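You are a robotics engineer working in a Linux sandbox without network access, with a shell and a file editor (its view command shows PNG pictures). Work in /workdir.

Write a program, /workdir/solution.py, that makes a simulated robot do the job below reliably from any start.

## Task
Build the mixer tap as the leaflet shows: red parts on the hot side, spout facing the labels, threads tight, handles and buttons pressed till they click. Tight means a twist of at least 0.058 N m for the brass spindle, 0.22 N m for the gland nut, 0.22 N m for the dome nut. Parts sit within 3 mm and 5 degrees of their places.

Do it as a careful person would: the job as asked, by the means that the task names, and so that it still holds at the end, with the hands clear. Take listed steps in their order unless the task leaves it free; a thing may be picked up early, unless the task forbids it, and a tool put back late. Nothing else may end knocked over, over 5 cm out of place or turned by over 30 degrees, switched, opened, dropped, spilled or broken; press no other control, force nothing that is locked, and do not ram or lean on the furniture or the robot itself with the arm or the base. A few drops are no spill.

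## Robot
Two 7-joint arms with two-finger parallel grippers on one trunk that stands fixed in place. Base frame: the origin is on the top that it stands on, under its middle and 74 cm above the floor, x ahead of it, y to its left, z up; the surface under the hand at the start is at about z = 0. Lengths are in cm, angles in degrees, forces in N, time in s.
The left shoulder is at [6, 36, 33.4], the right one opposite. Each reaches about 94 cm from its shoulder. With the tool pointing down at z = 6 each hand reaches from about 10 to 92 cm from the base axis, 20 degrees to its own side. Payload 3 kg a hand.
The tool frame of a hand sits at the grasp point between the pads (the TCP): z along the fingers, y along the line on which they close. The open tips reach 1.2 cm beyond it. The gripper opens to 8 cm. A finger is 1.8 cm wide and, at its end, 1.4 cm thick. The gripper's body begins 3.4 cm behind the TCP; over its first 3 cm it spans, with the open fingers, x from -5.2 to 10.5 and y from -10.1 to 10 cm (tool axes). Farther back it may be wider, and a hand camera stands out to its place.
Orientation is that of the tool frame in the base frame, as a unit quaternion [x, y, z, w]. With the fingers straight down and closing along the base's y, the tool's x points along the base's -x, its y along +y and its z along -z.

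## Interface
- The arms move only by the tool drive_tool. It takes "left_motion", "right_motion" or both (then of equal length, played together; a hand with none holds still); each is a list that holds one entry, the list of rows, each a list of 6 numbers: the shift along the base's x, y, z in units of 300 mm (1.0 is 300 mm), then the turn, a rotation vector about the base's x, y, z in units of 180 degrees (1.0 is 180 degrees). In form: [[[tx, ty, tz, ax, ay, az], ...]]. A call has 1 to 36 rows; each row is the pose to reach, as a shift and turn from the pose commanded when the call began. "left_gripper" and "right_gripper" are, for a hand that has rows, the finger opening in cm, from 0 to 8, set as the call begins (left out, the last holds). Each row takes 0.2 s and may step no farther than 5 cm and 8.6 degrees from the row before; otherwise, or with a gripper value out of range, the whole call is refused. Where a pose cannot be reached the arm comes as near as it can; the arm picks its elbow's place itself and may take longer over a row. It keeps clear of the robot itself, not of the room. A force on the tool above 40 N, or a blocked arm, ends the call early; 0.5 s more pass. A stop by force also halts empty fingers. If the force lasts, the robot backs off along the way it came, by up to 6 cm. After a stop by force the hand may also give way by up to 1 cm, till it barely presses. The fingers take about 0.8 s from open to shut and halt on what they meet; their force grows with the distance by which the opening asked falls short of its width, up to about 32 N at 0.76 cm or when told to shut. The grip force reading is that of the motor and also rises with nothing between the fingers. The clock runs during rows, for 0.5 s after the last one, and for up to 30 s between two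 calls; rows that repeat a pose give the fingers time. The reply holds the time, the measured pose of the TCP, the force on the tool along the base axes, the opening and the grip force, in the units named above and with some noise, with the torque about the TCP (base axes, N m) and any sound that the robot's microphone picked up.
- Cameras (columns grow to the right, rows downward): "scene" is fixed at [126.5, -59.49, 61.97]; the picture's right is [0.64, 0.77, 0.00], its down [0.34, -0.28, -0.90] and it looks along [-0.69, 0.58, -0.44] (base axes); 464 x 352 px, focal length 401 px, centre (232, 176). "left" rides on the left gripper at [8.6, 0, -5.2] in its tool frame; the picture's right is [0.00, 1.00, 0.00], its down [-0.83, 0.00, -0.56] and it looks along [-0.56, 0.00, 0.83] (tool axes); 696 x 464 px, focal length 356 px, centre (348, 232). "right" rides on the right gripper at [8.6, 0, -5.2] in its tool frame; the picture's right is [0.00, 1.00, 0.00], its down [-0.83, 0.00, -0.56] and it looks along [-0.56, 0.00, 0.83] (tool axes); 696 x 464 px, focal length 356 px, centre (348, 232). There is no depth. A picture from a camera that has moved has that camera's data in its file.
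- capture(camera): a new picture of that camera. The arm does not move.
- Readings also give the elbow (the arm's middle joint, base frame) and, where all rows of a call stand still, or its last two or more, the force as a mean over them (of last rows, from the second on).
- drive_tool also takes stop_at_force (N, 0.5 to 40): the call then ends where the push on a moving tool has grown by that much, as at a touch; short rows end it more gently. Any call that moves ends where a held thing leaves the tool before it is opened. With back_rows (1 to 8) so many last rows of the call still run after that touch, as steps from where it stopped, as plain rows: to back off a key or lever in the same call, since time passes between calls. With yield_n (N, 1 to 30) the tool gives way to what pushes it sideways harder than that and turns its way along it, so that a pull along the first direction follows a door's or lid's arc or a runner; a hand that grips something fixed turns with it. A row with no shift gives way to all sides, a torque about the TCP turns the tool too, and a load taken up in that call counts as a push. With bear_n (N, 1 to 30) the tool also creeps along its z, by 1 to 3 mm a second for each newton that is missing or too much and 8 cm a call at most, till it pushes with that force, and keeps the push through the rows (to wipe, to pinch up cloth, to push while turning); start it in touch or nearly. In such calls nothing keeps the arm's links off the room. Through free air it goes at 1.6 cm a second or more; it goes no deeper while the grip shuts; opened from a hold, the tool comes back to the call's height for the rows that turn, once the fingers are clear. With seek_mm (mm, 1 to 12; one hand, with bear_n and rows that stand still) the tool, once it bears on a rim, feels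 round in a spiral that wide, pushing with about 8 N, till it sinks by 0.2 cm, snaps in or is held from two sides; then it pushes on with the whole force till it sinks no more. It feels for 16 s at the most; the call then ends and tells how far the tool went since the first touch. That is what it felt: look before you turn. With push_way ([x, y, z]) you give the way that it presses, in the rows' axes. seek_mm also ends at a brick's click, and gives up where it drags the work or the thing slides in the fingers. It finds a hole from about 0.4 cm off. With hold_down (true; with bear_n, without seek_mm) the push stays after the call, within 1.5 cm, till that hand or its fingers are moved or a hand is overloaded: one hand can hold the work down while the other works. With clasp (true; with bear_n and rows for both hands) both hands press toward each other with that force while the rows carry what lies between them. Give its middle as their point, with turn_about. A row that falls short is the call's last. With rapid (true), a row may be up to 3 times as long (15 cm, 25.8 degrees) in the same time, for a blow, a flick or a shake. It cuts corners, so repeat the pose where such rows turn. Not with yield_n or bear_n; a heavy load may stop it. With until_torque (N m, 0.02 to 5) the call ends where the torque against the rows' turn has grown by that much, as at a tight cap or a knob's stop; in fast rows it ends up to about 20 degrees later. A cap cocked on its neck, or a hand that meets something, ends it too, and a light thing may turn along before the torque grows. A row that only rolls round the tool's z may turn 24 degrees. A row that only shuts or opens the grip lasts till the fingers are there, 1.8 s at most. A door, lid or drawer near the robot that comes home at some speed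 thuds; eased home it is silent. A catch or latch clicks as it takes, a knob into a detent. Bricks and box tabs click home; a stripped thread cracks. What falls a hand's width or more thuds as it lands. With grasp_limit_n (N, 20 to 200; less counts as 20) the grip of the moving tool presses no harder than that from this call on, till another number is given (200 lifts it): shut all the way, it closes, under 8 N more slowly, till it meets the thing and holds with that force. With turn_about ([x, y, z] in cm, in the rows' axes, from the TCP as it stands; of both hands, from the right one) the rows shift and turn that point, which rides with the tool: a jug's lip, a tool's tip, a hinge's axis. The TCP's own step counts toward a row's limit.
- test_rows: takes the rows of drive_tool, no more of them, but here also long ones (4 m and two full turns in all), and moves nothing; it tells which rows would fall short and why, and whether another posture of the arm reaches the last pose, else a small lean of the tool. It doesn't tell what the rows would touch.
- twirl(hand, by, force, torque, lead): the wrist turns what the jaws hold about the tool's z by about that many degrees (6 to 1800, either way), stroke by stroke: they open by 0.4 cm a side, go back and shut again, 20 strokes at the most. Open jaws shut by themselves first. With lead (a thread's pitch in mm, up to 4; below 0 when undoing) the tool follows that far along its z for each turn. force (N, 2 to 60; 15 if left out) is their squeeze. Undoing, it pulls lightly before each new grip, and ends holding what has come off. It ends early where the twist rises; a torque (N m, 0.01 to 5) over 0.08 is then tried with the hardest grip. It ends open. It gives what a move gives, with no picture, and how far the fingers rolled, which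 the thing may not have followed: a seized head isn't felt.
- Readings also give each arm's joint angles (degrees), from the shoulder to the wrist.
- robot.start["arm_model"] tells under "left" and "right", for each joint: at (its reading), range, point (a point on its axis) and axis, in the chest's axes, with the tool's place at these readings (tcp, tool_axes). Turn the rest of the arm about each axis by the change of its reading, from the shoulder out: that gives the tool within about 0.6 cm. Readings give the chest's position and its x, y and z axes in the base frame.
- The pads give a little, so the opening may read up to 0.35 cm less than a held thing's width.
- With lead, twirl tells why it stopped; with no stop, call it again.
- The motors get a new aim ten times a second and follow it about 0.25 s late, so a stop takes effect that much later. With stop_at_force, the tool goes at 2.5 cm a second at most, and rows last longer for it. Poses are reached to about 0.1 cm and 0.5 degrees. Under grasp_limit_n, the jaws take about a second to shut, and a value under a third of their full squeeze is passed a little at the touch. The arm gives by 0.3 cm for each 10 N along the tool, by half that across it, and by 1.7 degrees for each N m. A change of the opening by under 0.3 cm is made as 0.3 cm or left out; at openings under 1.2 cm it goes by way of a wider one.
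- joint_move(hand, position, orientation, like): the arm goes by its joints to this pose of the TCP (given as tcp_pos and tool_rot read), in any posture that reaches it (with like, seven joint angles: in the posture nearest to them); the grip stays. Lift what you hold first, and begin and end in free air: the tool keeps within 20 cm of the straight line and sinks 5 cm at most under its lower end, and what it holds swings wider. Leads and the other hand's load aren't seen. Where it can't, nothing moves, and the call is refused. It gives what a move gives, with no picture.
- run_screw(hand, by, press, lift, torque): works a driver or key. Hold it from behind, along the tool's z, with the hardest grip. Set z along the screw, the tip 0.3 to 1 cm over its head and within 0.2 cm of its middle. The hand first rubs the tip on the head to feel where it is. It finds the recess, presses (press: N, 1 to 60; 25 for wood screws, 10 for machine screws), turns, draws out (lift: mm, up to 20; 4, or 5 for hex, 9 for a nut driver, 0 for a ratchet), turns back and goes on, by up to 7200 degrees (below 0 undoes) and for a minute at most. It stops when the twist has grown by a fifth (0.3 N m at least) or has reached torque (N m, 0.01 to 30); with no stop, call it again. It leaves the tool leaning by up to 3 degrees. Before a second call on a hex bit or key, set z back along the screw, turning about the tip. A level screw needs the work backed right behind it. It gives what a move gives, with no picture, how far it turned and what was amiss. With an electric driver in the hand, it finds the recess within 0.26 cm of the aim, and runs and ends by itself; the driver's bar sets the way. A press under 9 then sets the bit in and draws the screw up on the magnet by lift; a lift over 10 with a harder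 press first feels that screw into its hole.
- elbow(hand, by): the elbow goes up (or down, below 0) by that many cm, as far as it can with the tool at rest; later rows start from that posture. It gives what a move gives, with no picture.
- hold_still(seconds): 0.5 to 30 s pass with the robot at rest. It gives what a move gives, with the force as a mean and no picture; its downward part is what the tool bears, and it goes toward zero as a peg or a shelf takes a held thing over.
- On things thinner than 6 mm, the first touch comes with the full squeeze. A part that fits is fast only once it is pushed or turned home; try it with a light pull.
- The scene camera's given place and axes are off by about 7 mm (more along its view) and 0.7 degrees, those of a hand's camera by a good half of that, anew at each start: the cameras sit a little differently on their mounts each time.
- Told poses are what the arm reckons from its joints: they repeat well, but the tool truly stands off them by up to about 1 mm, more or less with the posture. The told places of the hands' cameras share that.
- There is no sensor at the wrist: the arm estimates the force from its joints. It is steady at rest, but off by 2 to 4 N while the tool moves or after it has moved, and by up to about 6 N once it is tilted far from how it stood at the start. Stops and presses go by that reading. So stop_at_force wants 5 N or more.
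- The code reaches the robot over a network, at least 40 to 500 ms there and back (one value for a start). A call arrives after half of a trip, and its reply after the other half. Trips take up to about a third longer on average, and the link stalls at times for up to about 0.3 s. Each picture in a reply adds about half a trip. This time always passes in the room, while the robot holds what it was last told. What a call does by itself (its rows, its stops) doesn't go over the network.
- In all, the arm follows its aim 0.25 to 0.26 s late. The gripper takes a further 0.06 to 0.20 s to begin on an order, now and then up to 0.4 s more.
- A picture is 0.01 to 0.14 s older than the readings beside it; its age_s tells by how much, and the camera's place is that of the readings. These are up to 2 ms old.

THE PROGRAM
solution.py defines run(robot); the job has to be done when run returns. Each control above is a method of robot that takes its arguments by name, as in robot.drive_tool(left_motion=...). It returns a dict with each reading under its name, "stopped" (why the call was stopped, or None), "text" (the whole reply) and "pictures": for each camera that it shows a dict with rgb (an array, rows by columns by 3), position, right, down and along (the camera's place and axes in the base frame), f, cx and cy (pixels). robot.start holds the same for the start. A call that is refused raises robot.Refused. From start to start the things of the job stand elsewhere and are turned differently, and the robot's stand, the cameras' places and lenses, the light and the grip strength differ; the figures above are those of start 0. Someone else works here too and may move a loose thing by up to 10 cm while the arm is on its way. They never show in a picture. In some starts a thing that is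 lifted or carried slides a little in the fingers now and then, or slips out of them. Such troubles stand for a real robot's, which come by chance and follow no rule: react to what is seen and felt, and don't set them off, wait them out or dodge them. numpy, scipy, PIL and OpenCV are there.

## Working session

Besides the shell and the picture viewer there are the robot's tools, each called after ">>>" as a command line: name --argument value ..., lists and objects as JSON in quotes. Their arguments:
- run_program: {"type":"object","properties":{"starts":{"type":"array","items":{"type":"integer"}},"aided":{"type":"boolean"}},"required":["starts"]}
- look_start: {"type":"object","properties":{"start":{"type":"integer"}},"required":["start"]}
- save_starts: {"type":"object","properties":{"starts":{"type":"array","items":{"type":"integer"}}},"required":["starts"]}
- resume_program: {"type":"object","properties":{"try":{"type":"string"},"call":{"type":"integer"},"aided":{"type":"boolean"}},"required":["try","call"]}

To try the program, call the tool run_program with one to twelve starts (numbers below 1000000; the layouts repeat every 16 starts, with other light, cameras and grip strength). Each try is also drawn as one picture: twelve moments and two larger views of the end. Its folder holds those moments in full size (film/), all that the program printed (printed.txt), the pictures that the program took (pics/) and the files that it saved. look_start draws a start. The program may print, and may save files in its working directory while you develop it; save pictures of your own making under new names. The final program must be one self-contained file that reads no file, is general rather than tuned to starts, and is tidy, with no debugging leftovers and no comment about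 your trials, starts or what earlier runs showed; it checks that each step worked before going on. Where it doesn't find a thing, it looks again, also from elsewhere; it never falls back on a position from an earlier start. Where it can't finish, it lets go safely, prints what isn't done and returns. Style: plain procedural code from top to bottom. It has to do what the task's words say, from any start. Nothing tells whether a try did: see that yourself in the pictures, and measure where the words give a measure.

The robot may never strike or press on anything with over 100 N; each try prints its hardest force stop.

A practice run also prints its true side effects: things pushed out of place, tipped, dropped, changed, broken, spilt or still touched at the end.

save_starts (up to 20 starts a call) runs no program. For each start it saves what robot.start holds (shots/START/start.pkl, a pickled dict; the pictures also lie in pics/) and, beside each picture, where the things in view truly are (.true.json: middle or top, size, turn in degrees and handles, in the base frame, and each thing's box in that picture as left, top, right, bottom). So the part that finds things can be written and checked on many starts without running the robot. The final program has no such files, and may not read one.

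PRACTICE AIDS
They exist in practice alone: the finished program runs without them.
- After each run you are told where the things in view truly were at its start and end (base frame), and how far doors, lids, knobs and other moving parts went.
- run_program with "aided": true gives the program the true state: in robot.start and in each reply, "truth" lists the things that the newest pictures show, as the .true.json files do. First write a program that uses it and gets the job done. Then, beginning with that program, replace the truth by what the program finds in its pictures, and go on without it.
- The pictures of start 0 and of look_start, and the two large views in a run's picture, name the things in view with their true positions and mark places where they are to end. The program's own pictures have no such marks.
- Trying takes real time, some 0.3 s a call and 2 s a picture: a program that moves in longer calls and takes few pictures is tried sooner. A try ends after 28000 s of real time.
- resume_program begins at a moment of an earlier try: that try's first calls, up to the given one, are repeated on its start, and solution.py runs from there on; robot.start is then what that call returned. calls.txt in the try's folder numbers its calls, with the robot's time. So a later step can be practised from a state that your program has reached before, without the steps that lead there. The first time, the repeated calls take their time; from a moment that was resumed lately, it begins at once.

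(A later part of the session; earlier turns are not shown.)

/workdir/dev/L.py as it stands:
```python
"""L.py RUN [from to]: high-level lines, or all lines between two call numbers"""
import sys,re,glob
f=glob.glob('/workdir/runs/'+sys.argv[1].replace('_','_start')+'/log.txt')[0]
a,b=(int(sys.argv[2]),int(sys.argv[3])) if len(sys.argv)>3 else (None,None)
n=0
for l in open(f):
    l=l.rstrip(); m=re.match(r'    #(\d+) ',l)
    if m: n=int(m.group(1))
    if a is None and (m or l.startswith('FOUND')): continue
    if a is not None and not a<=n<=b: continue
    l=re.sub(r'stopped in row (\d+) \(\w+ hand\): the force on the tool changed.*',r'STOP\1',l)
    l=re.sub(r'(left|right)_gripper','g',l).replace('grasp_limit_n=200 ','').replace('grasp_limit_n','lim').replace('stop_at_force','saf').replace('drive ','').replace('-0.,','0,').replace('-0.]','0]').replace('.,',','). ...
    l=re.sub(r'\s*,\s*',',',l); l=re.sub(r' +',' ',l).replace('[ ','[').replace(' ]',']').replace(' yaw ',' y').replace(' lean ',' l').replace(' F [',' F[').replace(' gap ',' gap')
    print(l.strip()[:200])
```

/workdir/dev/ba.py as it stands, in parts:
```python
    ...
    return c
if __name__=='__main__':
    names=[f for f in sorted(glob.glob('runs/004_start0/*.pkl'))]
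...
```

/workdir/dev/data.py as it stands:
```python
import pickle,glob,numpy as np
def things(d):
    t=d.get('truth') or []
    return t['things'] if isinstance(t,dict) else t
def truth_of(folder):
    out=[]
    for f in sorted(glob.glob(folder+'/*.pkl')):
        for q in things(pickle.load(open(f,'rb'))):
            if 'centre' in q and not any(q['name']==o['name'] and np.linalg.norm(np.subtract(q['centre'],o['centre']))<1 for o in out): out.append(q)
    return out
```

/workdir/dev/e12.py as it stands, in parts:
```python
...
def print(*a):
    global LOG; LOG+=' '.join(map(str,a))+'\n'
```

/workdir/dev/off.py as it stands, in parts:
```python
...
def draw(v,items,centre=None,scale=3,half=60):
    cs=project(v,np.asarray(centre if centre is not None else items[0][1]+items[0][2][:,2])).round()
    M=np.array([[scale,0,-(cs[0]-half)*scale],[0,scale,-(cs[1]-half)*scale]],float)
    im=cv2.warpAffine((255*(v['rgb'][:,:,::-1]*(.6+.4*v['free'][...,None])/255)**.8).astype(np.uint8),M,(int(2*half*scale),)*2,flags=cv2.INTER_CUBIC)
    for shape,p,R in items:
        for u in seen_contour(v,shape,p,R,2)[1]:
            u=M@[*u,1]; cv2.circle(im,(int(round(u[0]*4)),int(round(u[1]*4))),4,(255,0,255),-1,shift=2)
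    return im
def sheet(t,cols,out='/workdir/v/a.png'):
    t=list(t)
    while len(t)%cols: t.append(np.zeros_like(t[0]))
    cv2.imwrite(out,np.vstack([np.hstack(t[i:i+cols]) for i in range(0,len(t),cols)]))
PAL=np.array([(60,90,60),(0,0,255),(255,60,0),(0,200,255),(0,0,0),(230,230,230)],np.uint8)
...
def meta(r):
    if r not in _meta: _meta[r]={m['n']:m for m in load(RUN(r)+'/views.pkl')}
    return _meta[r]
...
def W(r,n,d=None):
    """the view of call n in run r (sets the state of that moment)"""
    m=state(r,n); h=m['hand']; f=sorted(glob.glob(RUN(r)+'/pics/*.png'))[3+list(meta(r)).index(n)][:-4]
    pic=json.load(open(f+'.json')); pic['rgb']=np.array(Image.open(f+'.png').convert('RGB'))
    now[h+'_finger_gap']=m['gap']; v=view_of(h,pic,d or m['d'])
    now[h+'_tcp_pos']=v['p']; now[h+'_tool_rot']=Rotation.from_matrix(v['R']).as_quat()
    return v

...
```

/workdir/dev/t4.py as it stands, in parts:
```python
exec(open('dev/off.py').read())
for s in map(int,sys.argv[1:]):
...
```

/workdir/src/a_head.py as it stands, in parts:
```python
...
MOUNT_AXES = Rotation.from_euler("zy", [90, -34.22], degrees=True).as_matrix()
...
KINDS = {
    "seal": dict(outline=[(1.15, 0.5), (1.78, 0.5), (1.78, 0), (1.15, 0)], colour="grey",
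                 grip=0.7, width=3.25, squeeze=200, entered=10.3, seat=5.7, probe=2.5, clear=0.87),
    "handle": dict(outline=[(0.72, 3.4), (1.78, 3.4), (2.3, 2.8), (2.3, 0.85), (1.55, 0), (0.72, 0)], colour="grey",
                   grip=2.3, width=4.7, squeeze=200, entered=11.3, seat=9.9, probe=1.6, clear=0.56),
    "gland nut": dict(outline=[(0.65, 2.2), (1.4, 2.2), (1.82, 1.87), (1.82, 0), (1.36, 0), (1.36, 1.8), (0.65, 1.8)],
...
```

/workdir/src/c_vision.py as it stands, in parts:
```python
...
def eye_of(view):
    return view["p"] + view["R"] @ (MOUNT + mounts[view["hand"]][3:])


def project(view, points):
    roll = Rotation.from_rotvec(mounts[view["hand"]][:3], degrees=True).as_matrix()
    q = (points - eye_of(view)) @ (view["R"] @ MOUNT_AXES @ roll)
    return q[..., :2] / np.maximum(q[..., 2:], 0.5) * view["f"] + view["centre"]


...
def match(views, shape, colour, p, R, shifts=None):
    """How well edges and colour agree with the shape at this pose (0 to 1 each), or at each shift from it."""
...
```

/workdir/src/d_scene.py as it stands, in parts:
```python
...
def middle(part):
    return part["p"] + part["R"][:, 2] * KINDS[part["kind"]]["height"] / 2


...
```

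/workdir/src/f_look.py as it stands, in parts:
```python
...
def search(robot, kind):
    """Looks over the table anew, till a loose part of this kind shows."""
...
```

>>> run_program --starts '[0,1,2,3,4,13]' --aided true

```text
start 0: the program ran to its end; ended at 1693 s after 679 calls; force stops 1, the hardest at 45 N; side effects: none; picture: runs/020_start0/film.png
truly, at the start (base frame, cm): red jumper valve middle [59.3, 18.1, 2.5], turned -21.0 degrees; brass washer middle [67.0, -28.5, 2.2], turned 90.0 degrees; cone packing middle [59.5, -35.0, 2.3], turned 90.0 degrees; black jumper valve middle [53.9, -28.5, 2.5], turned 155.0 degrees; brass washer middle [67.0, 26.5, 2.2], turned 90.0 degrees; cone packing middle [59.5, 33.0, 2.3], turned 90.0 degrees; spout seal middle [67.0, -35.0, 2.2], turned 90.0 degrees; swivel spout middle [65.7, 0.1, 2.9], turned -105.0 degrees; brass spindle middle [43.5, -34.1, 1.7], turned 168.0 degrees; gland nut middle [54.5, -34.5, 2.0], turned -150.0 degrees; fluted handle middle [64.0, -23.3, 2.6], turned 96.0 degrees; red index button middle [71.4, 19.7, 1.7], turned 177.0 degrees; brass spindle middle [65.6, 9.6, 1.7], turned 110.0 degrees; gland nut middle [51.3, 19.6, 2.0], turned 91.0 degrees; fluted handle middle [34.9, 25.2, 1.7], turned -141.0 degrees; blue index button middle [47.4, -27.7, 1.7], turned 146.0 degrees
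truly, at the end (base frame, cm): spout seal middle [50.6, -0.9, 5.9], turned 135.0 degrees; swivel spout middle [56.9, -1.1, 8.4], turned 88.0 degrees; gland nut middle [50.5, -11.1, 8.1], turned -163.0 degrees; fluted handle middle [50.5, -11.1, 11.6], turned 107.0 degrees; red index button middle [50.5, -11.1, 13.5], turned 173.0 degrees; gland nut middle [50.5, 9.2, 8.1], turned 54.0 degrees; fluted handle middle [50.5, 9.2, 11.6], turned -141.0 degrees; blue index button middle [50.5, 9.2, 13.5], turned 146.0 degrees; dome nut middle [50.5, -1.0, 10.9], turned 74.0 degrees; yellow t-shirt middle [35.0, 63.1, 0.2], its own corners (two of the hem, then the upper outer ends) [[18.3, 40.0, 0.2], [51.6, 40.0, 0.2], [60.2, 74.6, 0.3], [9.7, 74.6, 0.3]], the middle of its top edge [35.0, 83.4, 0.2], 100% lying open
t1312 #424 TROUBLE the spout does not face the labels
t1382 #466 TROUBLE the spout does not face the labels
end t1692 calls 679 cpu 100 real 3345 fitted 17

start 1: the program ran to its end; ended at 1675 s after 680 calls; force stops 1, the hardest at 40 N; side effects: none; picture: runs/020_start1/film.png
truly, at the start (base frame, cm): red jumper valve middle [70.3, 5.9, 2.5], turned 110.0 degrees; brass washer middle [67.0, -28.5, 2.2], turned 90.0 degrees; cone packing middle [59.5, -35.0, 2.3], turned 90.0 degrees; black jumper valve middle [70.9, -25.2, 2.5], turned -85.0 degrees; brass washer middle [67.0, 26.5, 2.2], turned 90.0 degrees; cone packing middle [59.5, 33.0, 2.3], turned 90.0 degrees; spout seal middle [67.0, -35.0, 2.2], turned 90.0 degrees; swivel spout middle [69.1, -5.9, 2.9], turned 3.0 degrees; brass spindle middle [40.9, -35.7, 1.7], turned 24.0 degrees; gland nut middle [54.5, -30.4, 2.0], turned 84.0 degrees; fluted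 handle middle [47.2, -37.7, 2.6], turned -100.0 degrees; red index button middle [63.9, 13.4, 1.7], turned -96.0 degrees; brass spindle middle [42.6, 17.2, 1.7], turned -174.0 degrees; gland nut middle [48.8, 24.7, 2.0], turned 10.0 degrees; fluted handle middle [35.3, 29.0, 1.7], turned 38.0 degrees; blue index button middle [48.7, -28.4, 1.7], turned -151.0 degrees
truly, at the end (base frame, cm): spout seal middle [50.6, -1.0, 5.9], turned -118.0 degrees; swivel spout middle [56.9, -1.1, 8.4], turned 89.0 degrees; gland nut middle [50.5, -11.2, 8.1], turned 72.0 degrees; fluted handle middle [50.5, -11.2, 11.6], turned -104.0 degrees; red index button middle [50.5, -11.2, 13.4], turned -79.0 degrees; gland nut middle [50.5, 9.1, 8.1], turned 0.0 degrees; fluted handle middle [50.5, 9.1, 11.6], turned 38.0 degrees; blue index button middle [50.5, 9.1, 13.6], turned -148.0 degrees; dome nut middle [50.5, -1.0, 10.9], turned -57.0 degrees; yellow t-shirt middle [35.0, 63.1, 0.2], its own corners (two of the hem, then the upper outer ends) [[18.3, 40.0, 0.2], [51.6, 40.0, 0.2], [60.2, 74.6, 0.3], [9.7, 74.6, 0.3]], the middle of its top edge [35.0, 83.4, 0.2], 100% lying open
t1135 #437 TROUBLE the seal is not on its seat
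t1166 #462 TROUBLE the seal is not on its seat
t1199 #487 TROUBLE the seal is not on its seat
end t1675 calls 680 cpu 220 real 3517 fitted 17

start 2: the program ran to its end; ended at 871 s after 324 calls; force stops 0; side effects: none; picture: runs/020_start2/film.png
truly, at the start (base frame, cm): brass washer middle [67.0, -33.5, 2.2], turned 90.0 degrees; cone packing middle [59.5, -40.0, 2.3], turned 90.0 degrees; black jumper valve middle [58.4, -35.6, 2.5], turned 86.0 degrees; brass washer middle [67.0, 21.5, 2.2], turned 90.0 degrees; cone packing middle [59.5, 28.0, 2.3], turned 90.0 degrees; spout seal middle [67.0, -40.0, 2.2], turned 90.0 degrees; swivel spout middle [60.7, -13.9, 2.9], turned -167.0 degrees; brass spindle middle [53.1, -38.1, 1.7], turned -156.0 degrees; gland nut middle [49.0, -29.3, 2.0], turned -33.0 degrees; fluted handle middle [42.3, -38.0, 2.6], turned -135.0 degrees; brass spindle middle [59.1, 7.6, 1.7], turned -113.0 degrees; gland nut middle [53.8, 12.9, 2.0], turned 98.0 degrees; fluted handle middle [42.0, 24.2, 2.6], turned 125.0 degrees; blue index button middle [56.6, -27.7, 1.7], turned -166.0 degrees; dome nut middle [50.0, 25.6, 1.9], turned 62.0 degrees; mixer body middle [50.5, -6.0, 5.9], turned 90.0 degrees
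truly, at the end (base frame, cm): cone packing middle [58.9, -11.9, 1.3], turned 18.0 degrees; spout seal middle [67.0, -40.0, 2.2], turned 90.0 degrees; swivel spout middle [60.7, -13.9, 2.9], turned -167.0 degrees; gland nut middle [49.0, -29.3, 2.0], turned -33.0 degrees; fluted handle middle [42.3, -38.0, 2.6], turned -135.0 degrees; red index button middle [42.2, 1.5, 1.7], turned 8.0 degrees; brass spindle middle [50.5, 4.2, 9.1], turned -51.0 degrees; gland nut middle [53.8, 12.9, 2.0], turned 98.0 degrees; fluted handle middle [42.0, 24.2, 2.6], turned 125.0 degrees; blue index button middle [56.6, -27.7, 1.7], turned -166.0 degrees; dome nut middle [50.0, 25.6, 1.9], turned 62.0 degrees; yellow t-shirt middle [35.0, 58.1, 0.2], its own corners (two of the hem, then the upper outer ends) [[18.3, 35.0, 0.2], [51.6, 35.0, 0.2], [60.2, 69.6, 0.3], [9.7, 69.6, 0.3]], the middle of its top edge [35.0, 78.4, 0.2], 100% lying open
t684 #243 TROUBLE the packing slipped in the fingers
t843 #322 TROUBLE no packing is to be seen
Stopped: no packing is to be seen. Not done: packing (cold), gland nut (hot), gland nut (cold), seal (post), spout (post), dome nut (post), handle (hot), handle (cold), red button (hot), blue button (cold).
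end t870 calls 324 cpu 128 real 1274 fitted 7

start 3: the program ran to its end; ended at 1134 s after 442 calls; force stops 1, the hardest at 40 N; side effects: none; picture: runs/020_start3/film.png
truly, at the start (base frame, cm): brass washer middle [67.0, -33.5, 2.2], turned 90.0 degrees; cone packing middle [59.5, -40.0, 2.3], turned 90.0 degrees; black jumper valve middle [52.2, -32.8, 2.5], turned 167.0 degrees; brass washer middle [67.0, 21.5, 2.2], turned 90.0 degrees; cone packing middle [59.5, 28.0, 2.3], turned 90.0 degrees; spout seal middle [67.0, -40.0, 2.2], turned 90.0 degrees; swivel spout middle [68.4, -19.4, 2.5], turned 73.0 degrees; brass spindle middle [40.4, -33.7, 1.7], turned 26.0 degrees; gland nut middle [49.0, -28.0, 2.0], turned -2.0 degrees; fluted handle middle [53.6, -38.6, 2.6], turned -114.0 degrees; red index button middle [51.5, 21.0, 1.7], turned -92.0 degrees; brass spindle middle [49.8, 13.0, 1.7], turned 140.0 degrees; gland nut middle [64.9, 5.7, 2.0], turned 102.0 degrees; fluted handle middle [40.4, 1.9, 2.6], turned -46.0 degrees; blue index button middle [46.9, -35.3, 1.7], turned -134.0 degrees; dome nut middle [69.5, 32.7, 1.7], turned 133.0 degrees
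truly, at the end (base frame, cm): spout seal middle [50.6, -5.9, 6.0], turned -134.0 degrees; swivel spout middle [68.4, -19.4, 2.5], turned 73.0 degrees; brass spindle middle [50.5, -16.1, 9.1], turned -49.0 degrees; gland nut middle [50.5, -16.1, 8.1], turned -42.0 degrees; fluted handle middle [53.6, -38.6, 2.6], turned -114.0 degrees; red index button middle [51.5, 21.0, 1.7], turned -92.0 degrees; brass spindle middle [50.5, 4.2, 9.1], turned -59.0 degrees; gland nut middle [50.5, 4.2, 8.1], turned 89.0 degrees; fluted handle middle [40.4, 1.9, 2.6], turned -46.0 degrees; blue index button middle [46.9, -35.3, 1.7], turned -134.0 degrees; dome nut middle [69.5, 32.8, 1.6], turned 131.0 degrees; yellow t-shirt middle [35.0, 58.1, 0.2], its own corners (two of the hem, then the upper outer ends) [[18.3, 35.0, 0.2], [51.6, 35.0, 0.2], [60.2, 69.6, 0.3], [9.7, 69.6, 0.3]], the middle of its top edge [35.0, 78.4, 0.2], 100% lying open
t952 #323 TROUBLE the seal is not on its seat
t987 #348 TROUBLE the seal is not on its seat
t1031 #375 TROUBLE the seal is not on its seat
t1118 #440 TROUBLE no seal is to be seen
Stopped: no seal is to be seen. Not done: seal (post), spout (post), dome nut (post), handle (hot), handle (cold), red button (hot), blue button (cold).
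end t1134 calls 442 cpu 113 real 2291 fitted 10

start 4: the program ran to its end; ended at 1680 s after 652 calls; force stops 0; side effects: none; picture: runs/020_start4/film.png
truly, at the start (base frame, cm): red jumper valve middle [45.2, 8.8, 2.5], turned -135.0 degrees; brass washer middle [67.0, -38.5, 2.2], turned 90.0 degrees; cone packing middle [59.5, -45.0, 2.3], turned 90.0 degrees; black jumper valve middle [63.1, -39.8, 2.5], turned -85.0 degrees; brass washer middle [67.0, 16.5, 2.2], turned 90.0 degrees; cone packing middle [59.5, 23.0, 2.3], turned 90.0 degrees; spout seal middle [67.0, -45.0, 2.2], turned 90.0 degrees; swivel spout middle [69.4, -21.6, 2.4], turned -120.0 degrees; brass spindle middle [72.0, -36.4, 1.3], turned 91.0 degrees; gland nut middle [63.8, -32.0, 2.0], turned -30.0 degrees; fluted handle middle [53.6, -42.9, 2.6], turned -96.0 degrees; brass spindle middle [62.6, 7.4, 1.7], turned 115.0 degrees; gland nut middle [69.8, 1.0, 2.0], turned -10.0 degrees; fluted handle middle [47.1, 24.4, 2.6], turned 46.0 degrees; blue index button middle [44.5, -48.9, 1.7], turned 120.0 degrees; dome nut middle [67.6, 27.9, 1.6], turned -89.0 degrees
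truly, at the end (base frame, cm): spout seal middle [50.6, -10.9, 5.9], turned 178.0 degrees; swivel spout middle [56.9, -10.7, 8.4], turned 92.0 degrees; gland nut middle [50.5, -0.8, 8.1], turned -37.0 degrees; fluted handle middle [50.5, -21.1, 11.6], turned -102.0 degrees; red index button middle [50.5, -21.1, 13.5], turned 11.0 degrees; gland nut middle [50.5, -21.1, 8.1], turned -17.0 degrees; fluted handle middle [50.5, -0.8, 11.6], turned 52.0 degrees; blue index button middle [50.5, -0.8, 13.6], turned 121.0 degrees; dome nut middle [50.5, -11.0, 10.9], turned 73.0 degrees; yellow t-shirt middle [35.0, 53.1, 0.2], its own corners (two of the hem, then the upper outer ends) [[18.3, 30.0, 0.2], [51.6, 30.0, 0.2], [60.2, 64.6, 0.3], [9.7, 64.6, 0.3]], the middle of its top edge [35.0, 73.4, 0.2], 100% lying open
t179 #98 TROUBLE the spindle slipped in the fingers
t753 #310 TROUBLE the gland nut slipped in the fingers
t1092 #403 TROUBLE the seal is not on its seat
t1280 #509 TROUBLE the dome nut does not go in
end t1680 calls 652 cpu 185 real 3735 fitted 17

start 13: the program ran to its end; ended at 2376 s after 1040 calls; force stops 1, the hardest at 40 N; side effects: none; picture: runs/020_start13/film.png
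truly, at the start (base frame, cm): red jumper valve middle [67.0, 6.8, 2.5], turned 147.0 degrees; brass washer middle [67.0, -38.5, 2.2], turned 90.0 degrees; cone packing middle [59.5, -45.0, 2.3], turned 90.0 degrees; black jumper valve middle [54.1, -43.5, 2.5], turned -73.0 degrees; brass washer middle [67.0, 16.5, 2.2], turned 90.0 degrees; cone packing middle [59.5, 23.0, 2.3], turned 90.0 degrees; spout seal middle [67.0, -45.0, 2.2], turned 90.0 degrees; swivel spout middle [69.1, -12.4, 2.7], turned -46.0 degrees; brass spindle middle [42.4, -33.4, 1.7], turned 156.0 degrees; gland nut middle [53.0, -34.6, 2.0], turned -113.0 degrees; fluted handle middle [41.7, -44.6, 2.6], turned 102.0 degrees; red index button middle [71.1, 13.5, 1.7], turned -131.0 degrees; brass spindle middle [43.2, 4.6, 1.7], turned 165.0 degrees; gland nut middle [41.8, -9.1, 2.0], turned -171.0 degrees; fluted handle middle [34.8, 15.9, 1.7], turned -45.0 degrees; blue index button middle [52.9, -52.6, 0.8], turned 92.0 degrees
truly, at the end (base frame, cm): spout seal middle [50.7, -10.8, 5.9], turned -172.0 degrees; swivel spout middle [57.1, -11.0, 8.4], turned 88.0 degrees; gland nut middle [50.7, -21.0, 8.1], turned -123.0 degrees; fluted handle middle [50.7, -21.0, 11.6], turned 103.0 degrees; red index button middle [50.7, -21.0, 13.5], turned -131.0 degrees; gland nut middle [50.7, -0.7, 8.1], turned 177.0 degrees; fluted handle middle [50.7, -0.7, 11.6], turned -43.0 degrees; blue index button middle [50.7, -0.7, 14.0], turned 149.0 degrees; dome nut middle [50.7, -10.8, 10.9], turned -168.0 degrees; yellow t-shirt middle [35.0, 53.1, 0.2], its own corners (two of the hem, then the upper outer ends) [[18.3, 30.0, 0.2], [51.6, 30.0, 0.2], [60.2, 64.6, 0.3], [9.7, 64.6,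 0.3]], the middle of its top edge [35.0, 73.4, 0.2], 100% lying open; tap leaflet middle [24.2, -17.5, 13.3], turned 95.0 degrees
t113 #57 TROUBLE the jaws missed the red valve
t1044 #359 TROUBLE the seal is not on its seat
t1080 #384 TROUBLE the seal is not on its seat
t1482 #512 TROUBLE the spout does not face the labels
t1561 #554 TROUBLE the spout does not face the labels
t1640 #596 TROUBLE the spout does not face the labels
t1718 #638 TROUBLE the spout does not face the labels
t1794 #680 TROUBLE the spout does not face the labels
t2010 #801 TROUBLE the blue button is not on its seat
t2061 #835 TROUBLE the blue button is not on its seat
t2114 #869 TROUBLE the blue button is not on its seat
t2166 #903 TROUBLE the blue button is not on its seat
t2218 #937 TROUBLE the blue button is not on its seat
t2269 #971 TROUBLE the blue button is not on its seat
t2321 #1005 TROUBLE the blue button is not on its seat
t2373 #1039 TROUBLE the blue button is not on its seat
Stopped: the blue button is not on its seat. Not done: blue button (cold).
end t2376 calls 1040 cpu 142 real 5250 fitted 16
```

```bash
cd /workdir; for s in 0 1 2 3 4 13; do echo "== $s"; python dev/L.py 020_$s | grep "^CAL\|^SCORES"| head -3 | cut -c1-190; done; for s in 0 1 2 3 4 13; do python dev/L.py 020_$s | grep INHAND | sed "s/^INHAND/$s/; s/ sc [0-9.]*//; s/ hd -*[0-9]*//" | awk '{ $4="";$5=""; print }' | sed 's/\[[0-9.,-]*\] tilt/tilt/' ; done | python -c "
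import sys,re
for l in sys.stdin:
    m=re.search(r'T-m \[(.*?)\]',l); s=[float(x) for x in re.search(r'\[(.*?)\]',l).group(1).split(',')]
    d=[abs(float(x)) for x in m.group(1).split(',')] if m else [9]
    t=[int(x) for x in re.findall(r'tilt (\d+)',l)]
    if 'spout' not in l and (max(d)>0.16 or s[0]<0.3 or abs(s[2])>0.11 or abs(t[0]-t[-1])>2): print(l.strip())
"
```

```text
== 0
CAL right True [50.48,-1.,-0.01] [0.,-0.,-0.04] [-0.45,-0.14,-0.06,0.53,-0.1,-0.22]
CAL left True [50.49,-0.99,-0.02] [-0.,0.,-0.01] [-1.02,0.06,-0.26,-0.01,-0.23,0.51]
SCORES sea1.03 han1.04 han1.00 gla0.94 gla0.83 spo0.90 dom0.93 spi1.00 spi0.95 was1.12 was1.08 pac1.03 pac1.01 red1.02 bla0.98 red0.98 blu1.06 MISSING [] cpu 52
== 1
CAL right True [50.49,-1.03,0.] [0.11,0.,-0.08] [-0.1,0.32,-0.12,0.37,0.17,0.08]
CAL left True [50.46,-0.98,0.08] [-0.07,0.35,0.11] [-0.03,-0.29,0.28,0.34,0.14,0.14]
SCORES sea1.00 han0.97 han0.92 gla1.01 gla1.00 spo0.86 dom1.01 spi0.88 was1.11 was1.06 pac1.04 pac1.04 red1.15 bla0.89 red1.20 blu1.03 MISSING ['spindle'] cpu 67
== 2
CAL right True [50.45,-5.97,-0.09] [-0.01,0.05,0.06] [-0.06,0.07,-0.12,0.29,-0.06,0.25]
CAL left True [50.53,-6.,0.] [-0.06,0.,0.02] [-0.24,-0.04,0.03,0.44,-0.02,0.07]
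SCORES sea0.91 han1.05 han0.95 gla1.03 gla0.98 spo1.15 dom1.16 spi0.84 was1.09 was1.08 pac1.04 pac1.03 red1.03 bla1.08 red1.17 blu0.99 spi0.84 MISSING [] cpu 48
== 3
CAL right True [50.55,-6.02,-0.1] [0.05,0.01,-0.05] [-0.54,-0.17,-0.19,-0.04,-0.14,-0.01]
CAL left True [50.46,-6.05,0.05] [-0.11,0.,0.11] [-0.54,0.04,0.1,-0.46,-0.31,0.27]
SCORES sea0.93 han0.91 han0.87 gla1.08 gla1.05 spo1.13 dom0.82 spi0.80 was1.08 was0.83 pac1.04 pac1.04 red1.00 bla1.09 red1.15 blu1.12 spi0.73 MISSING [] cpu 61
== 4
CAL right True [50.53,-10.98,-0.01] [0.04,-0.,0.] [-0.34,-0.24,-0.39,-0.26,-0.21,0.45]
CAL left True [50.52,-10.93,-0.03] [0.04,0.,-0.13] [-0.32,-0.4,0.49,-0.29,0.41,0.53]
SCORES sea1.02 han1.13 han1.04 gla0.95 gla0.93 spo1.09 dom0.94 spi0.93 was1.19 was1.06 pac1.03 pac1.01 red1.03 bla0.91 red1.19 blu1.19 spi0.86 MISSING [] cpu 78
== 13
CAL right True [50.53,-11.,0.04] [0.,0.,0.04] [-0.24,-0.37,-0.03,0.63,-0.21,-0.54]
CAL left True [50.51,-10.95,-0.01] [0.07,0.,-0.01] [0.16,0.06,0.15,-0.14,0.02,0.74]
SCORES sea1.04 han1.12 han1.09 gla1.16 gla1.02 dom0.97 spi0.93 spi0.88 was1.14 was1.10 pac1.05 pac0.94 red1.11 bla0.95 red0.96 blu1.15 spo1.12 MISSING [] cpu 81
0 #100 [0.32,0.32,0.65]   spindle tilt 45 T-m [0.01,-0.16,-0.09] tilt 47
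0 #109 [0.36,0.55,0.25]   spindle tilt 0 T-m [-0.21,0.03,0.05] tilt 2
0 #145 [0.45,0.46,-0.15]   spindle tilt 0 T-m [0.19,-0.01,0.06] tilt 2
0 #209 [0.51,0.67,0.15]   packing tilt 0 T-m [0.05,0.03,0.11] tilt 1
0 #302 [0.21,0.61,0.35]   seal tilt 0 T-m [0.06,0.02,-0.26] tilt 2
0 #368 [0.07,0.27,-0.35]   dome nut tilt 0 T-m [-0.16,0.02,0.44] tilt 0
0 #613 [0.45,0.56,0.15]   handle tilt 0 T-m [0.06,0.03,-0.04] tilt 0
1 #108 [0.54,0.58,-0.15]   spindle tilt 0 T-m [0.07,-0.06,0.0] tilt 1
1 #219 [0.26,0.32,-0.1]   spindle tilt 45 T-m [-0.01,-0.09,0.16] tilt 43
1 #321 [0.4,0.51,-0.3]   packing tilt 90 T-m [0.04,-0.54,0.07] tilt 90
1 #332 [0.16,0.36,0.35]   packing tilt 0 T-m [-0.09,0.0,-0.62] tilt 180
1 #425 [0.53,0.62,0.15]   seal tilt 0 T-m [0.09,0.09,-0.05] tilt 1
1 #450 [0.23,0.55,0.7]   seal tilt 0 T-m [0.13,0.08,-0.48] tilt 6
1 #475 [0.25,0.59,0.35]   seal tilt 0 T-m [0.09,0.13,-0.34] tilt 7
1 #500 [0.29,0.65,0.45]   seal tilt 0 T-m [-0.06,-0.02,-0.38] tilt 7
1 #566 [0.07,0.31,1.]   dome nut tilt 0 T-m [0.05,0.03,-0.24] tilt 19
1 #597 [0.53,0.53,-0.]   handle tilt 0 T-m [0.02,0.05,0.22] tilt 0
2 #104 [0.46,0.47,0.05]   black valve tilt 0 T-m [0.17,-0.02,-0.02] tilt 0
2 #123 [0.2,0.35,-0.2]   spindle tilt 45 T-m [0.03,-0.07,0.16] tilt 48
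2 #169 [0.61,0.61,-0.05]   spindle tilt 0 T-m [0.03,-0.04,0.19] tilt 0
2 #192 [0.47,0.59,0.15]   washer tilt 0 T-m [0.12,-0.05,-0.02] tilt 0
2 #234 [0.22,0.5,-0.4]   packing tilt 90 T-m [0.07,-0.76,0.05] tilt 90
3 #60 [0.52,0.58,-0.2]   red valve tilt 0 T-m [0.06,-0.05,0.13] tilt 0
3 #80 [0.38,0.43,0.25]   black valve tilt 0 T-m [-0.02,-0.05,-0.25] tilt 0
3 #109 [0.53,0.53,-0.05]   spindle tilt 0 T-m [0.18,0.06,-0.18] tilt 2
3 #135 [0.1,0.32,0.45]   spindle tilt 45 T-m [-0.06,0.08,0.06] tilt 34
3 #144 [0.22,0.37,0.5]   spindle tilt 0 T-m [-0.08,0.06,-0.07] tilt 11
3 #150 [0.23,0.36,0.5]   spindle tilt 0 T-m [0.0,0.06,0.04] tilt 10
3 #220 [0.49,0.58,0.15]   packing tilt 0 T-m [0.08,0.07,-0.06] tilt 1
3 #311 [0.16,0.67,0.85]   seal tilt 0 T-m [0.02,0.05,-0.7] tilt 0
3 #336 [0.29,0.6,0.35]   seal tilt 0 T-m [0.02,0.04,-0.16] tilt 6
3 #361 [0.18,0.71,0.8]   seal tilt 0 T-m [-0.02,0.05,-0.7] tilt 2
4 #250 [0.64,0.76,-0.15]   washer tilt 0 T-m [-0.0,-0.05,0.18] tilt 0
4 #291 [0.46,0.63,0.15]   packing tilt 0 T-m [-0.04,0.04,0.05] tilt 0
4 #391 [0.24,0.58,0.45]   seal tilt 0 T-m [0.01,0.02,-0.34] tilt 1
4 #416 [0.19,0.53,0.45]   seal tilt 0 T-m [0.04,0.01,-0.33] tilt 4
4 #493 [-0.12,0.39,0.35]   dome nut tilt 0
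4 #499 [-0.14,0.41,0.35]   dome nut tilt 0
4 #505 [-0.15,0.44,0.3]   dome nut tilt 0
4 #525 [0.06,0.24,0.85]   dome nut tilt 0
4 #567 [0.33,0.65,0.25]   handle tilt 0 T-m [0.1,-0.04,-0.15] tilt 0
4 #614 [0.49,0.54,0.05]   red button tilt 0 T-m [0.09,-0.06,-0.25] tilt 0
13 #113 [0.45,0.46,0.15]   black valve tilt 0 T-m [0.13,0.0,-0.19] tilt 0
13 #182 [0.29,0.36,-0.05]   spindle tilt 45 T-m [0.01,0.01,-0.01] tilt 45
13 #214 [0.56,0.64,0.1]   washer tilt 0 T-m [0.07,0.04,-0.2] tilt 0
13 #255 [0.53,0.7,0.2]   packing tilt 0 T-m [-0.01,-0.03,-0.02] tilt 1
13 #347 [0.1,0.51,0.7]   seal tilt 0 T-m [0.06,0.08,-0.65] tilt 1
13 #372 [0.13,0.4,0.45]   seal tilt 0 T-m [0.05,0.1,-0.46] tilt 7
13 #397 [0.01,0.06,0.2]   seal tilt 0 T-m [0.05,0.22,-2.71] tilt 16
13 #452 [0.3,0.39,0.1]   dome nut tilt 0 T-m [-0.31,-0.03,0.11] tilt 0
13 #777 [0.51,0.53,0.15]   blue button tilt 0 T-m [-0.02,-0.02,0.35] tilt 180
13 #811 [0.48,0.54,0.1]   blue button tilt 0 T-m [0.09,-0.02,0.32] tilt 177
13 #845 [0.58,0.61,0.05]   blue button tilt 0 T-m [-0.02,0.03,0.34] tilt 177
13 #879 [0.48,0.51,0.05]   blue button tilt 0 T-m [0.11,0.04,0.32] tilt 178
13 #913 [0.51,0.56,-0.05]   blue button tilt 0 T-m [0.04,-0.01,0.32] tilt 174
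13 #947 [0.47,0.59,-0.15]   blue button tilt 0 T-m [0.08,0.01,0.34] tilt 175
13 #981 [0.39,0.54,-0.2]   blue button tilt 0 T-m [0.01,-0.06,0.38] tilt 176
13 #1015 [0.39,0.58,-0.2]   blue button tilt 0 T-m [-0.01,-0.03,0.35] tilt 176
```

```bash
cd /workdir && python dev/L.py 020_1 | sed -n '/DONE washer cold/,/DONE packing cold/p' | grep -v "^FEEL\|^IN "; python dev/L.py 020_2 | sed -n '/DONE packing hot/,$p'; python dev/L.py 020_13 | grep "LOCATE" | grep "blue\|red valve" | head -4; for s in 0 1 2 3 4 13; do python dev/L.py 020_$s | grep LOCATE | sed "s/^LOCATE/$s/"; done | python -c "
import sys,re,collections
sc=collections.defaultdict(list)
for l in sys.stdin:
    m=re.search(r'T-m \[(.*?)\]',l); k=re.search(r'(True|False) (.*?) \[',l)
    d=[abs(float(x)) for x in m.group(1).split(',')] if m else [9]
    t=[int(x) for x in re.findall(r'tilt (\d+)',l)]
    if k.group(1)=='True': sc[k.group(2)].append(float(re.search(r' sc (\S+)',l).group(1)))
    if (max(d[:2] if 'spout' in l else d)>0.2 or abs(t[0]-t[-1])>2 or 'False' in l) and 'blue' not in l: print(l.strip())
for k in sc: print(k,sorted(sc[k]))
"
```

```text
DONE washer cold t696 #286 cpu 190
LOCATE #291 False packing [59.48,-35.0,1.8] tilt 0 hd 82 sc 1.04 T-m [0.02,0.0,0.1] tilt 0
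SCORES sea1.00 han0.97 han0.92 gla1.01 gla1.00 spo0.86 dom1.01 pac1.04 pac1.04 red1.20 blu1.03 MISSING [] cpu 193
LOCATE #315 True packing [59.35,-35.04,2.16] tilt 180 hd 27 sc 0.62 T-m [0.15,0.04,0.54] tilt 0
PICK right pass cost 5 gap2.28 [-0.05,0.,0.53] [0,0,1]
INHAND #321 [0.4,0.51,-0.3] [-0.05,0.,0.53] [0,0,1] packing [57.06,-2.46,33.02] tilt 90 hd 90 sc 0.62 T-m [0.04,-0.54,0.07] tilt 90
INHAND #332 [0.16,0.36,0.35] [0.03,-0.,0.73] [0,0,-1] packing [50.59,-11.1,13.32] tilt 0 hd 28 sc 0.62 T-m [-0.09,0.0,-0.62] tilt 180
DONE packing hot t782 #342 cpu 194
LOCATE #346 True packing [59.48,33.03,1.98] tilt 0 hd -43 sc 1.04 T-m [0.02,-0.03,-0.08] tilt 0
PICK left fit cost 5 gap2.28 [0.04,-0.,0.69] [0,0,-1]
INHAND #352 [0.51,0.53,0.05] [0.04,-0.,0.69] [0,0,-1] packing [50.45,9.14,13.34] tilt 0 hd 90 sc 1.04 T-m [0.05,-0.04,-0.04] tilt 1
DONE packing cold t814 #362 cpu 195
DONE packing hot t722 #263 cpu 62
SCORES sea0.91 han1.05 han0.95 gla1.03 gla0.98 spo1.15 dom1.16 red1.17 blu0.99 MISSING ['packing'] cpu 83
SCORES sea0.91 han1.05 han0.95 gla1.03 gla0.98 spo1.15 dom1.16 red1.17 blu0.99 MISSING ['packing'] cpu 106
SCORES sea0.91 han1.05 han0.95 gla1.03 gla0.98 spo1.15 dom1.16 red1.17 blu0.99 MISSING ['packing'] cpu 128
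!! TROUBLE fit_part no packing is to be seen
LOCATE #54 True red valve [66.95,6.85,0.98] tilt 0 hd -107 sc 1.15 T-m [0.05,-0.05,-0.08] tilt 0
LOCATE #63 False red valve [66.95,6.85,0.98] tilt 0 hd -107 sc 1.15 T-m [-5.05,5.65,-0.08] tilt 0
LOCATE #87 True red valve [61.88,12.56,0.94] tilt 0 hd 128 sc 1.15 T-m [0.02,-0.06,-0.04] tilt 0
LOCATE #770 True blue button [52.85,-52.59,-0.33] tilt 0 hd 132 sc 1.17 T-m [0.05,-0.01,0.36] tilt 180
0 #360 True dome nut [61.18,27.83,0.44] tilt 0 hd -71 sc 0.94 T-m [-0.18,-0.03,0.46] tilt 0
0 #487 False handle [64.05,-23.3,0.87] tilt 0 hd -108 sc 1.04 T-m [-0.05,0.0,0.03] tilt 0
0 #511 False handle [64.05,-23.3,0.87] tilt 0 hd -108 sc 1.04 T-m [-0.05,0.0,0.03] tilt 0
0 #535 False handle [64.05,-23.3,0.87] tilt 0 hd -108 sc 1.04 T-m [-0.05,0.0,0.03] tilt 0
0 #559 False handle [64.05,-23.3,0.87] tilt 0 hd -108 sc 1.04 T-m [-0.05,0.0,0.03] tilt 0
1 #167 False spindle [51.6,40.07,1.71] tilt 92 hd -180 sc 0.67 T-m [1.8,-51.17,7.51] tilt 0
1 #291 False packing [59.48,-35.0,1.8] tilt 0 hd 82 sc 1.04 T-m [0.02,0.0,0.1] tilt 0
1 #315 True packing [59.35,-35.04,2.16] tilt 180 hd 27 sc 0.62 T-m [0.15,0.04,0.54] tilt 0
1 #443 True seal [50.5,-1.08,9.55] tilt 0 hd 23 sc 0.71 T-m [0.1,0.18,-0.2] tilt 7
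1 #468 True seal [50.43,-0.92,9.45] tilt 0 hd -88 sc 0.76 T-m [0.17,0.02,-0.1] tilt 7
1 #493 True seal [50.58,-0.99,9.47] tilt 0 hd -31 sc 0.78 T-m [0.02,0.09,-0.12] tilt 7
1 #547 True dome nut [69.9,36.11,0.63] tilt 0 hd 168 sc 0.87 T-m [-0.1,-0.01,0.27] tilt 0
1 #560 True dome nut [48.14,28.29,1.17] tilt 19 hd -100 sc 0.98 T-m [0.32,0.03,-0.22] tilt 0
2 #74 False black valve [58.41,-35.54,0.87] tilt 0 hd -155 sc 1.08 T-m [2.39,8.44,0.03] tilt 0
2 #117 True spindle [54.14,-40.81,1.63] tilt 94 hd 112 sc 0.96 T-m [0.06,0.03,0.26] tilt 96
2 #228 True packing [59.43,-39.94,1.99] tilt 180 hd 13 sc 0.75 T-m [0.07,-0.06,0.71] tilt 0
3 #74 True black valve [52.12,-32.71,1.15] tilt 0 hd 95 sc 1.11 T-m [0.08,-0.09,-0.25] tilt 0
3 #128 True spindle [47.94,10.65,2.51] tilt 106 hd 49 sc 0.90 T-m [0.05,0.14,-0.0] tilt 96
3 #329 True seal [50.58,-5.95,9.37] tilt 0 hd -4 sc 0.82 T-m [0.02,0.05,-0.02] tilt 6
3 #354 True seal [50.54,-5.96,9.39] tilt 0 hd 12 sc 0.82 T-m [-0.04,0.06,-0.04] tilt 3
3 #381 False seal [50.38,-6.41,10.05] tilt 1 hd -68 sc 0.82 T-m [0.22,0.51,-4.3] tilt 0
4 #409 True seal [50.56,-10.96,9.45] tilt 0 hd -179 sc 0.89 T-m [0.04,0.06,-0.1] tilt 4
4 #474 True dome nut [67.6,28.01,0.19] tilt 0 hd 159 sc 0.88
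4 #487 True dome nut [54.31,15.84,0.73] tilt 0 hd -144 sc 0.89
4 #518 True dome nut [53.55,16.14,1.05] tilt 16 hd -129 sc 0.96
13 #63 False red valve [66.95,6.85,0.98] tilt 0 hd -107 sc 1.15 T-m [-5.05,5.65,-0.08] tilt 0
13 #208 True washer [66.96,-38.38,2.33] tilt 0 hd 180 sc 1.05 T-m [0.04,-0.12,-0.23] tilt 0
13 #365 True seal [50.49,-10.91,9.64] tilt 0 hd -22 sc 0.86 T-m [0.11,0.01,-0.29] tilt 7
13 #390 True seal [50.53,-10.9,9.55] tilt 0 hd 67 sc 0.86 T-m [0.07,0.0,-0.2] tilt 6
13 #446 True dome nut [54.97,24.54,0.77] tilt 0 hd 17 sc 0.78 T-m [-0.27,-0.04,0.13] tilt 0
red valve [1.07, 1.13, 1.14, 1.15, 1.15, 1.16, 1.19]
black valve [0.89, 0.9, 0.97, 1.06, 1.11, 1.12]
spindle [0.85, 0.9, 0.91, 0.96, 0.96, 0.97, 0.98, 0.99, 1.0, 1.01, 1.02, 1.09, 1.14, 1.15, 1.17]
washer [0.71, 0.86, 1.0, 1.02, 1.05, 1.05, 1.14, 1.16, 1.17, 1.18, 1.18, 1.18]
packing [0.62, 0.73, 0.75, 0.82, 0.85, 0.93, 0.98, 1.01, 1.01, 1.04, 1.06, 1.08]
gland nut [1.0, 1.02, 1.03, 1.06, 1.06, 1.08, 1.09, 1.1, 1.17, 1.2, 1.21]
seal [0.71, 0.76, 0.78, 0.82, 0.82, 0.86, 0.86, 0.89, 0.98, 0.99, 1.04, 1.05, 1.06]
spout [0.98, 0.98, 1.01, 1.14]
dome nut [0.78, 0.87, 0.88, 0.89, 0.94, 0.96, 0.98]
handle [0.62, 0.66, 0.7, 0.79, 0.8, 0.84, 0.89, 0.98]
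red button [1.12, 1.13, 1.22, 1.25]
blue button [1.11, 1.13, 1.13, 1.14, 1.14, 1.15, 1.16, 1.16, 1.17, 1.17, 1.19]
```

```bash
cd /workdir && cat > dev/v1.py <<'EOF'
"""v1.py run:n:kind ... : the two close views ending at call n, with the part as the program had it and the colour map"""
exec(open('dev/off.py').read())
def closeups(r,n):
    ns=list(meta(r)); k=ns.index(n); Vs=[W(r,ns[k-1]),W(r,n)]; return Vs
def target(r,n,kind):
    v=W(r,n); c=eye_of(v)+v['R']@MOUNT_AXES[:,2]*meta(r)[n]['d']
    return min((p for p in parts if p['kind'].startswith(kind) and p['state']=='loose'),key=lambda p:np.linalg.norm(middle(p)-c))
if __name__=='__main__' and sys.argv[0].endswith('v1.py'):
    t=[]
    for a in sys.argv[1:]:
        r,n,kind=a.split(':'); n=int(n); Vs=closeups(r,n); part=target(r,n,kind); c=middle(part); S=KINDS[part['kind']]['shape']
        print(a,[np.round(match([v],S,KINDS[part['kind']]['colour'],part['p'],part['R']),2).ravel().tolist() for v in Vs])
        half=int(KINDS[part['kind']]['radius']*22+22)
        for v in Vs:
            t.append(cv2.resize(draw(v,[(S,part['p'],part['R'])] if v is Vs[1] else [],c,300/2/half,half),(300,300)))
        u=project(v,c).astype(int); t.append(cv2.resize(PAL[v['colours'][u[1]-half:u[1]+half,u[0]-half:u[0]+half]],(300,300),interpolation=0))
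    sheet(t,6)
EOF
python dev/v1.py 020_1:291:pack 020_2:228:pack 020_0:487:han 020_0:559:han 020_13:770:blue 020_0:360:dome 020_1:547:dome 020_4:474:dome 020_3:128:spin 020_13:446:dome && echo ok
```

```text
020_1:291:pack [[0.36, 1.0], [0.49, 0.77]]
020_2:228:pack [[0.37, 0.97], [0.67, 0.79]]
020_0:487:han [[0.47, 0.2], [0.35, 0.3]]
020_0:559:han [[0.42, 0.34], [0.33, 0.25]]
020_13:770:blue [[0.64, 0.31], [0.71, 0.9]]
020_0:360:dome [[0.4, 0.78], [0.4, 0.6]]
020_1:547:dome [[0.45, 0.82], [0.41, 0.72]]
020_4:474:dome [[0.51, 0.76], [0.45, 0.59]]
020_3:128:spin [[0.39, 0.88], [0.35, 0.83]]
020_13:446:dome [[0.15, 0.0], [0.15, 0.0]]Traceback (most recent call last):
  File "/workdir/dev/v1.py", line 16, in <module>
    u=project(v,c).astype(int); t.append(cv2.resize(PAL[v['colours'][u[1]-half:u[1]+half,u[0]-half:u[0]+half]],(300,300),interpolation=0))
                                         ~~~~~~~~~~^^^^^^^^^^^^^^^^^^^^^^^^^^^^^^^^^^^^^^^^^^^^^^^^^^^^^^^^^^^^^^^^^^^^^^^^^^^^^^^^^^^^^^
cv2.error: OpenCV(4.12.0) /io/opencv/modules/imgproc/src/resize.cpp:4208: error: (-215:Assertion failed) !ssize.empty() in function 'resize'
```

```bash
cd /workdir && sed -i "s/PAL\[v\['colours'\]\[u\[1\]-half:u\[1\]+half,u\[0\]-half:u\[0\]+half\]\]/PAL[cv2.getRectSubPix(v['colours'],(2*half+1,2*half+1),(float(u[0]),float(u[1])))]/" dev/v1.py && python dev/v1.py 020_1:291:pack 020_2:228:pack 020_0:487:han 020_0:559:han 020_13:770:blue 020_0:360:dome 020_1:547:dome 020_4:474:dome 020_3:128:spin 020_13:446:dome >/dev/null && echo ok
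```

```text
ok
```

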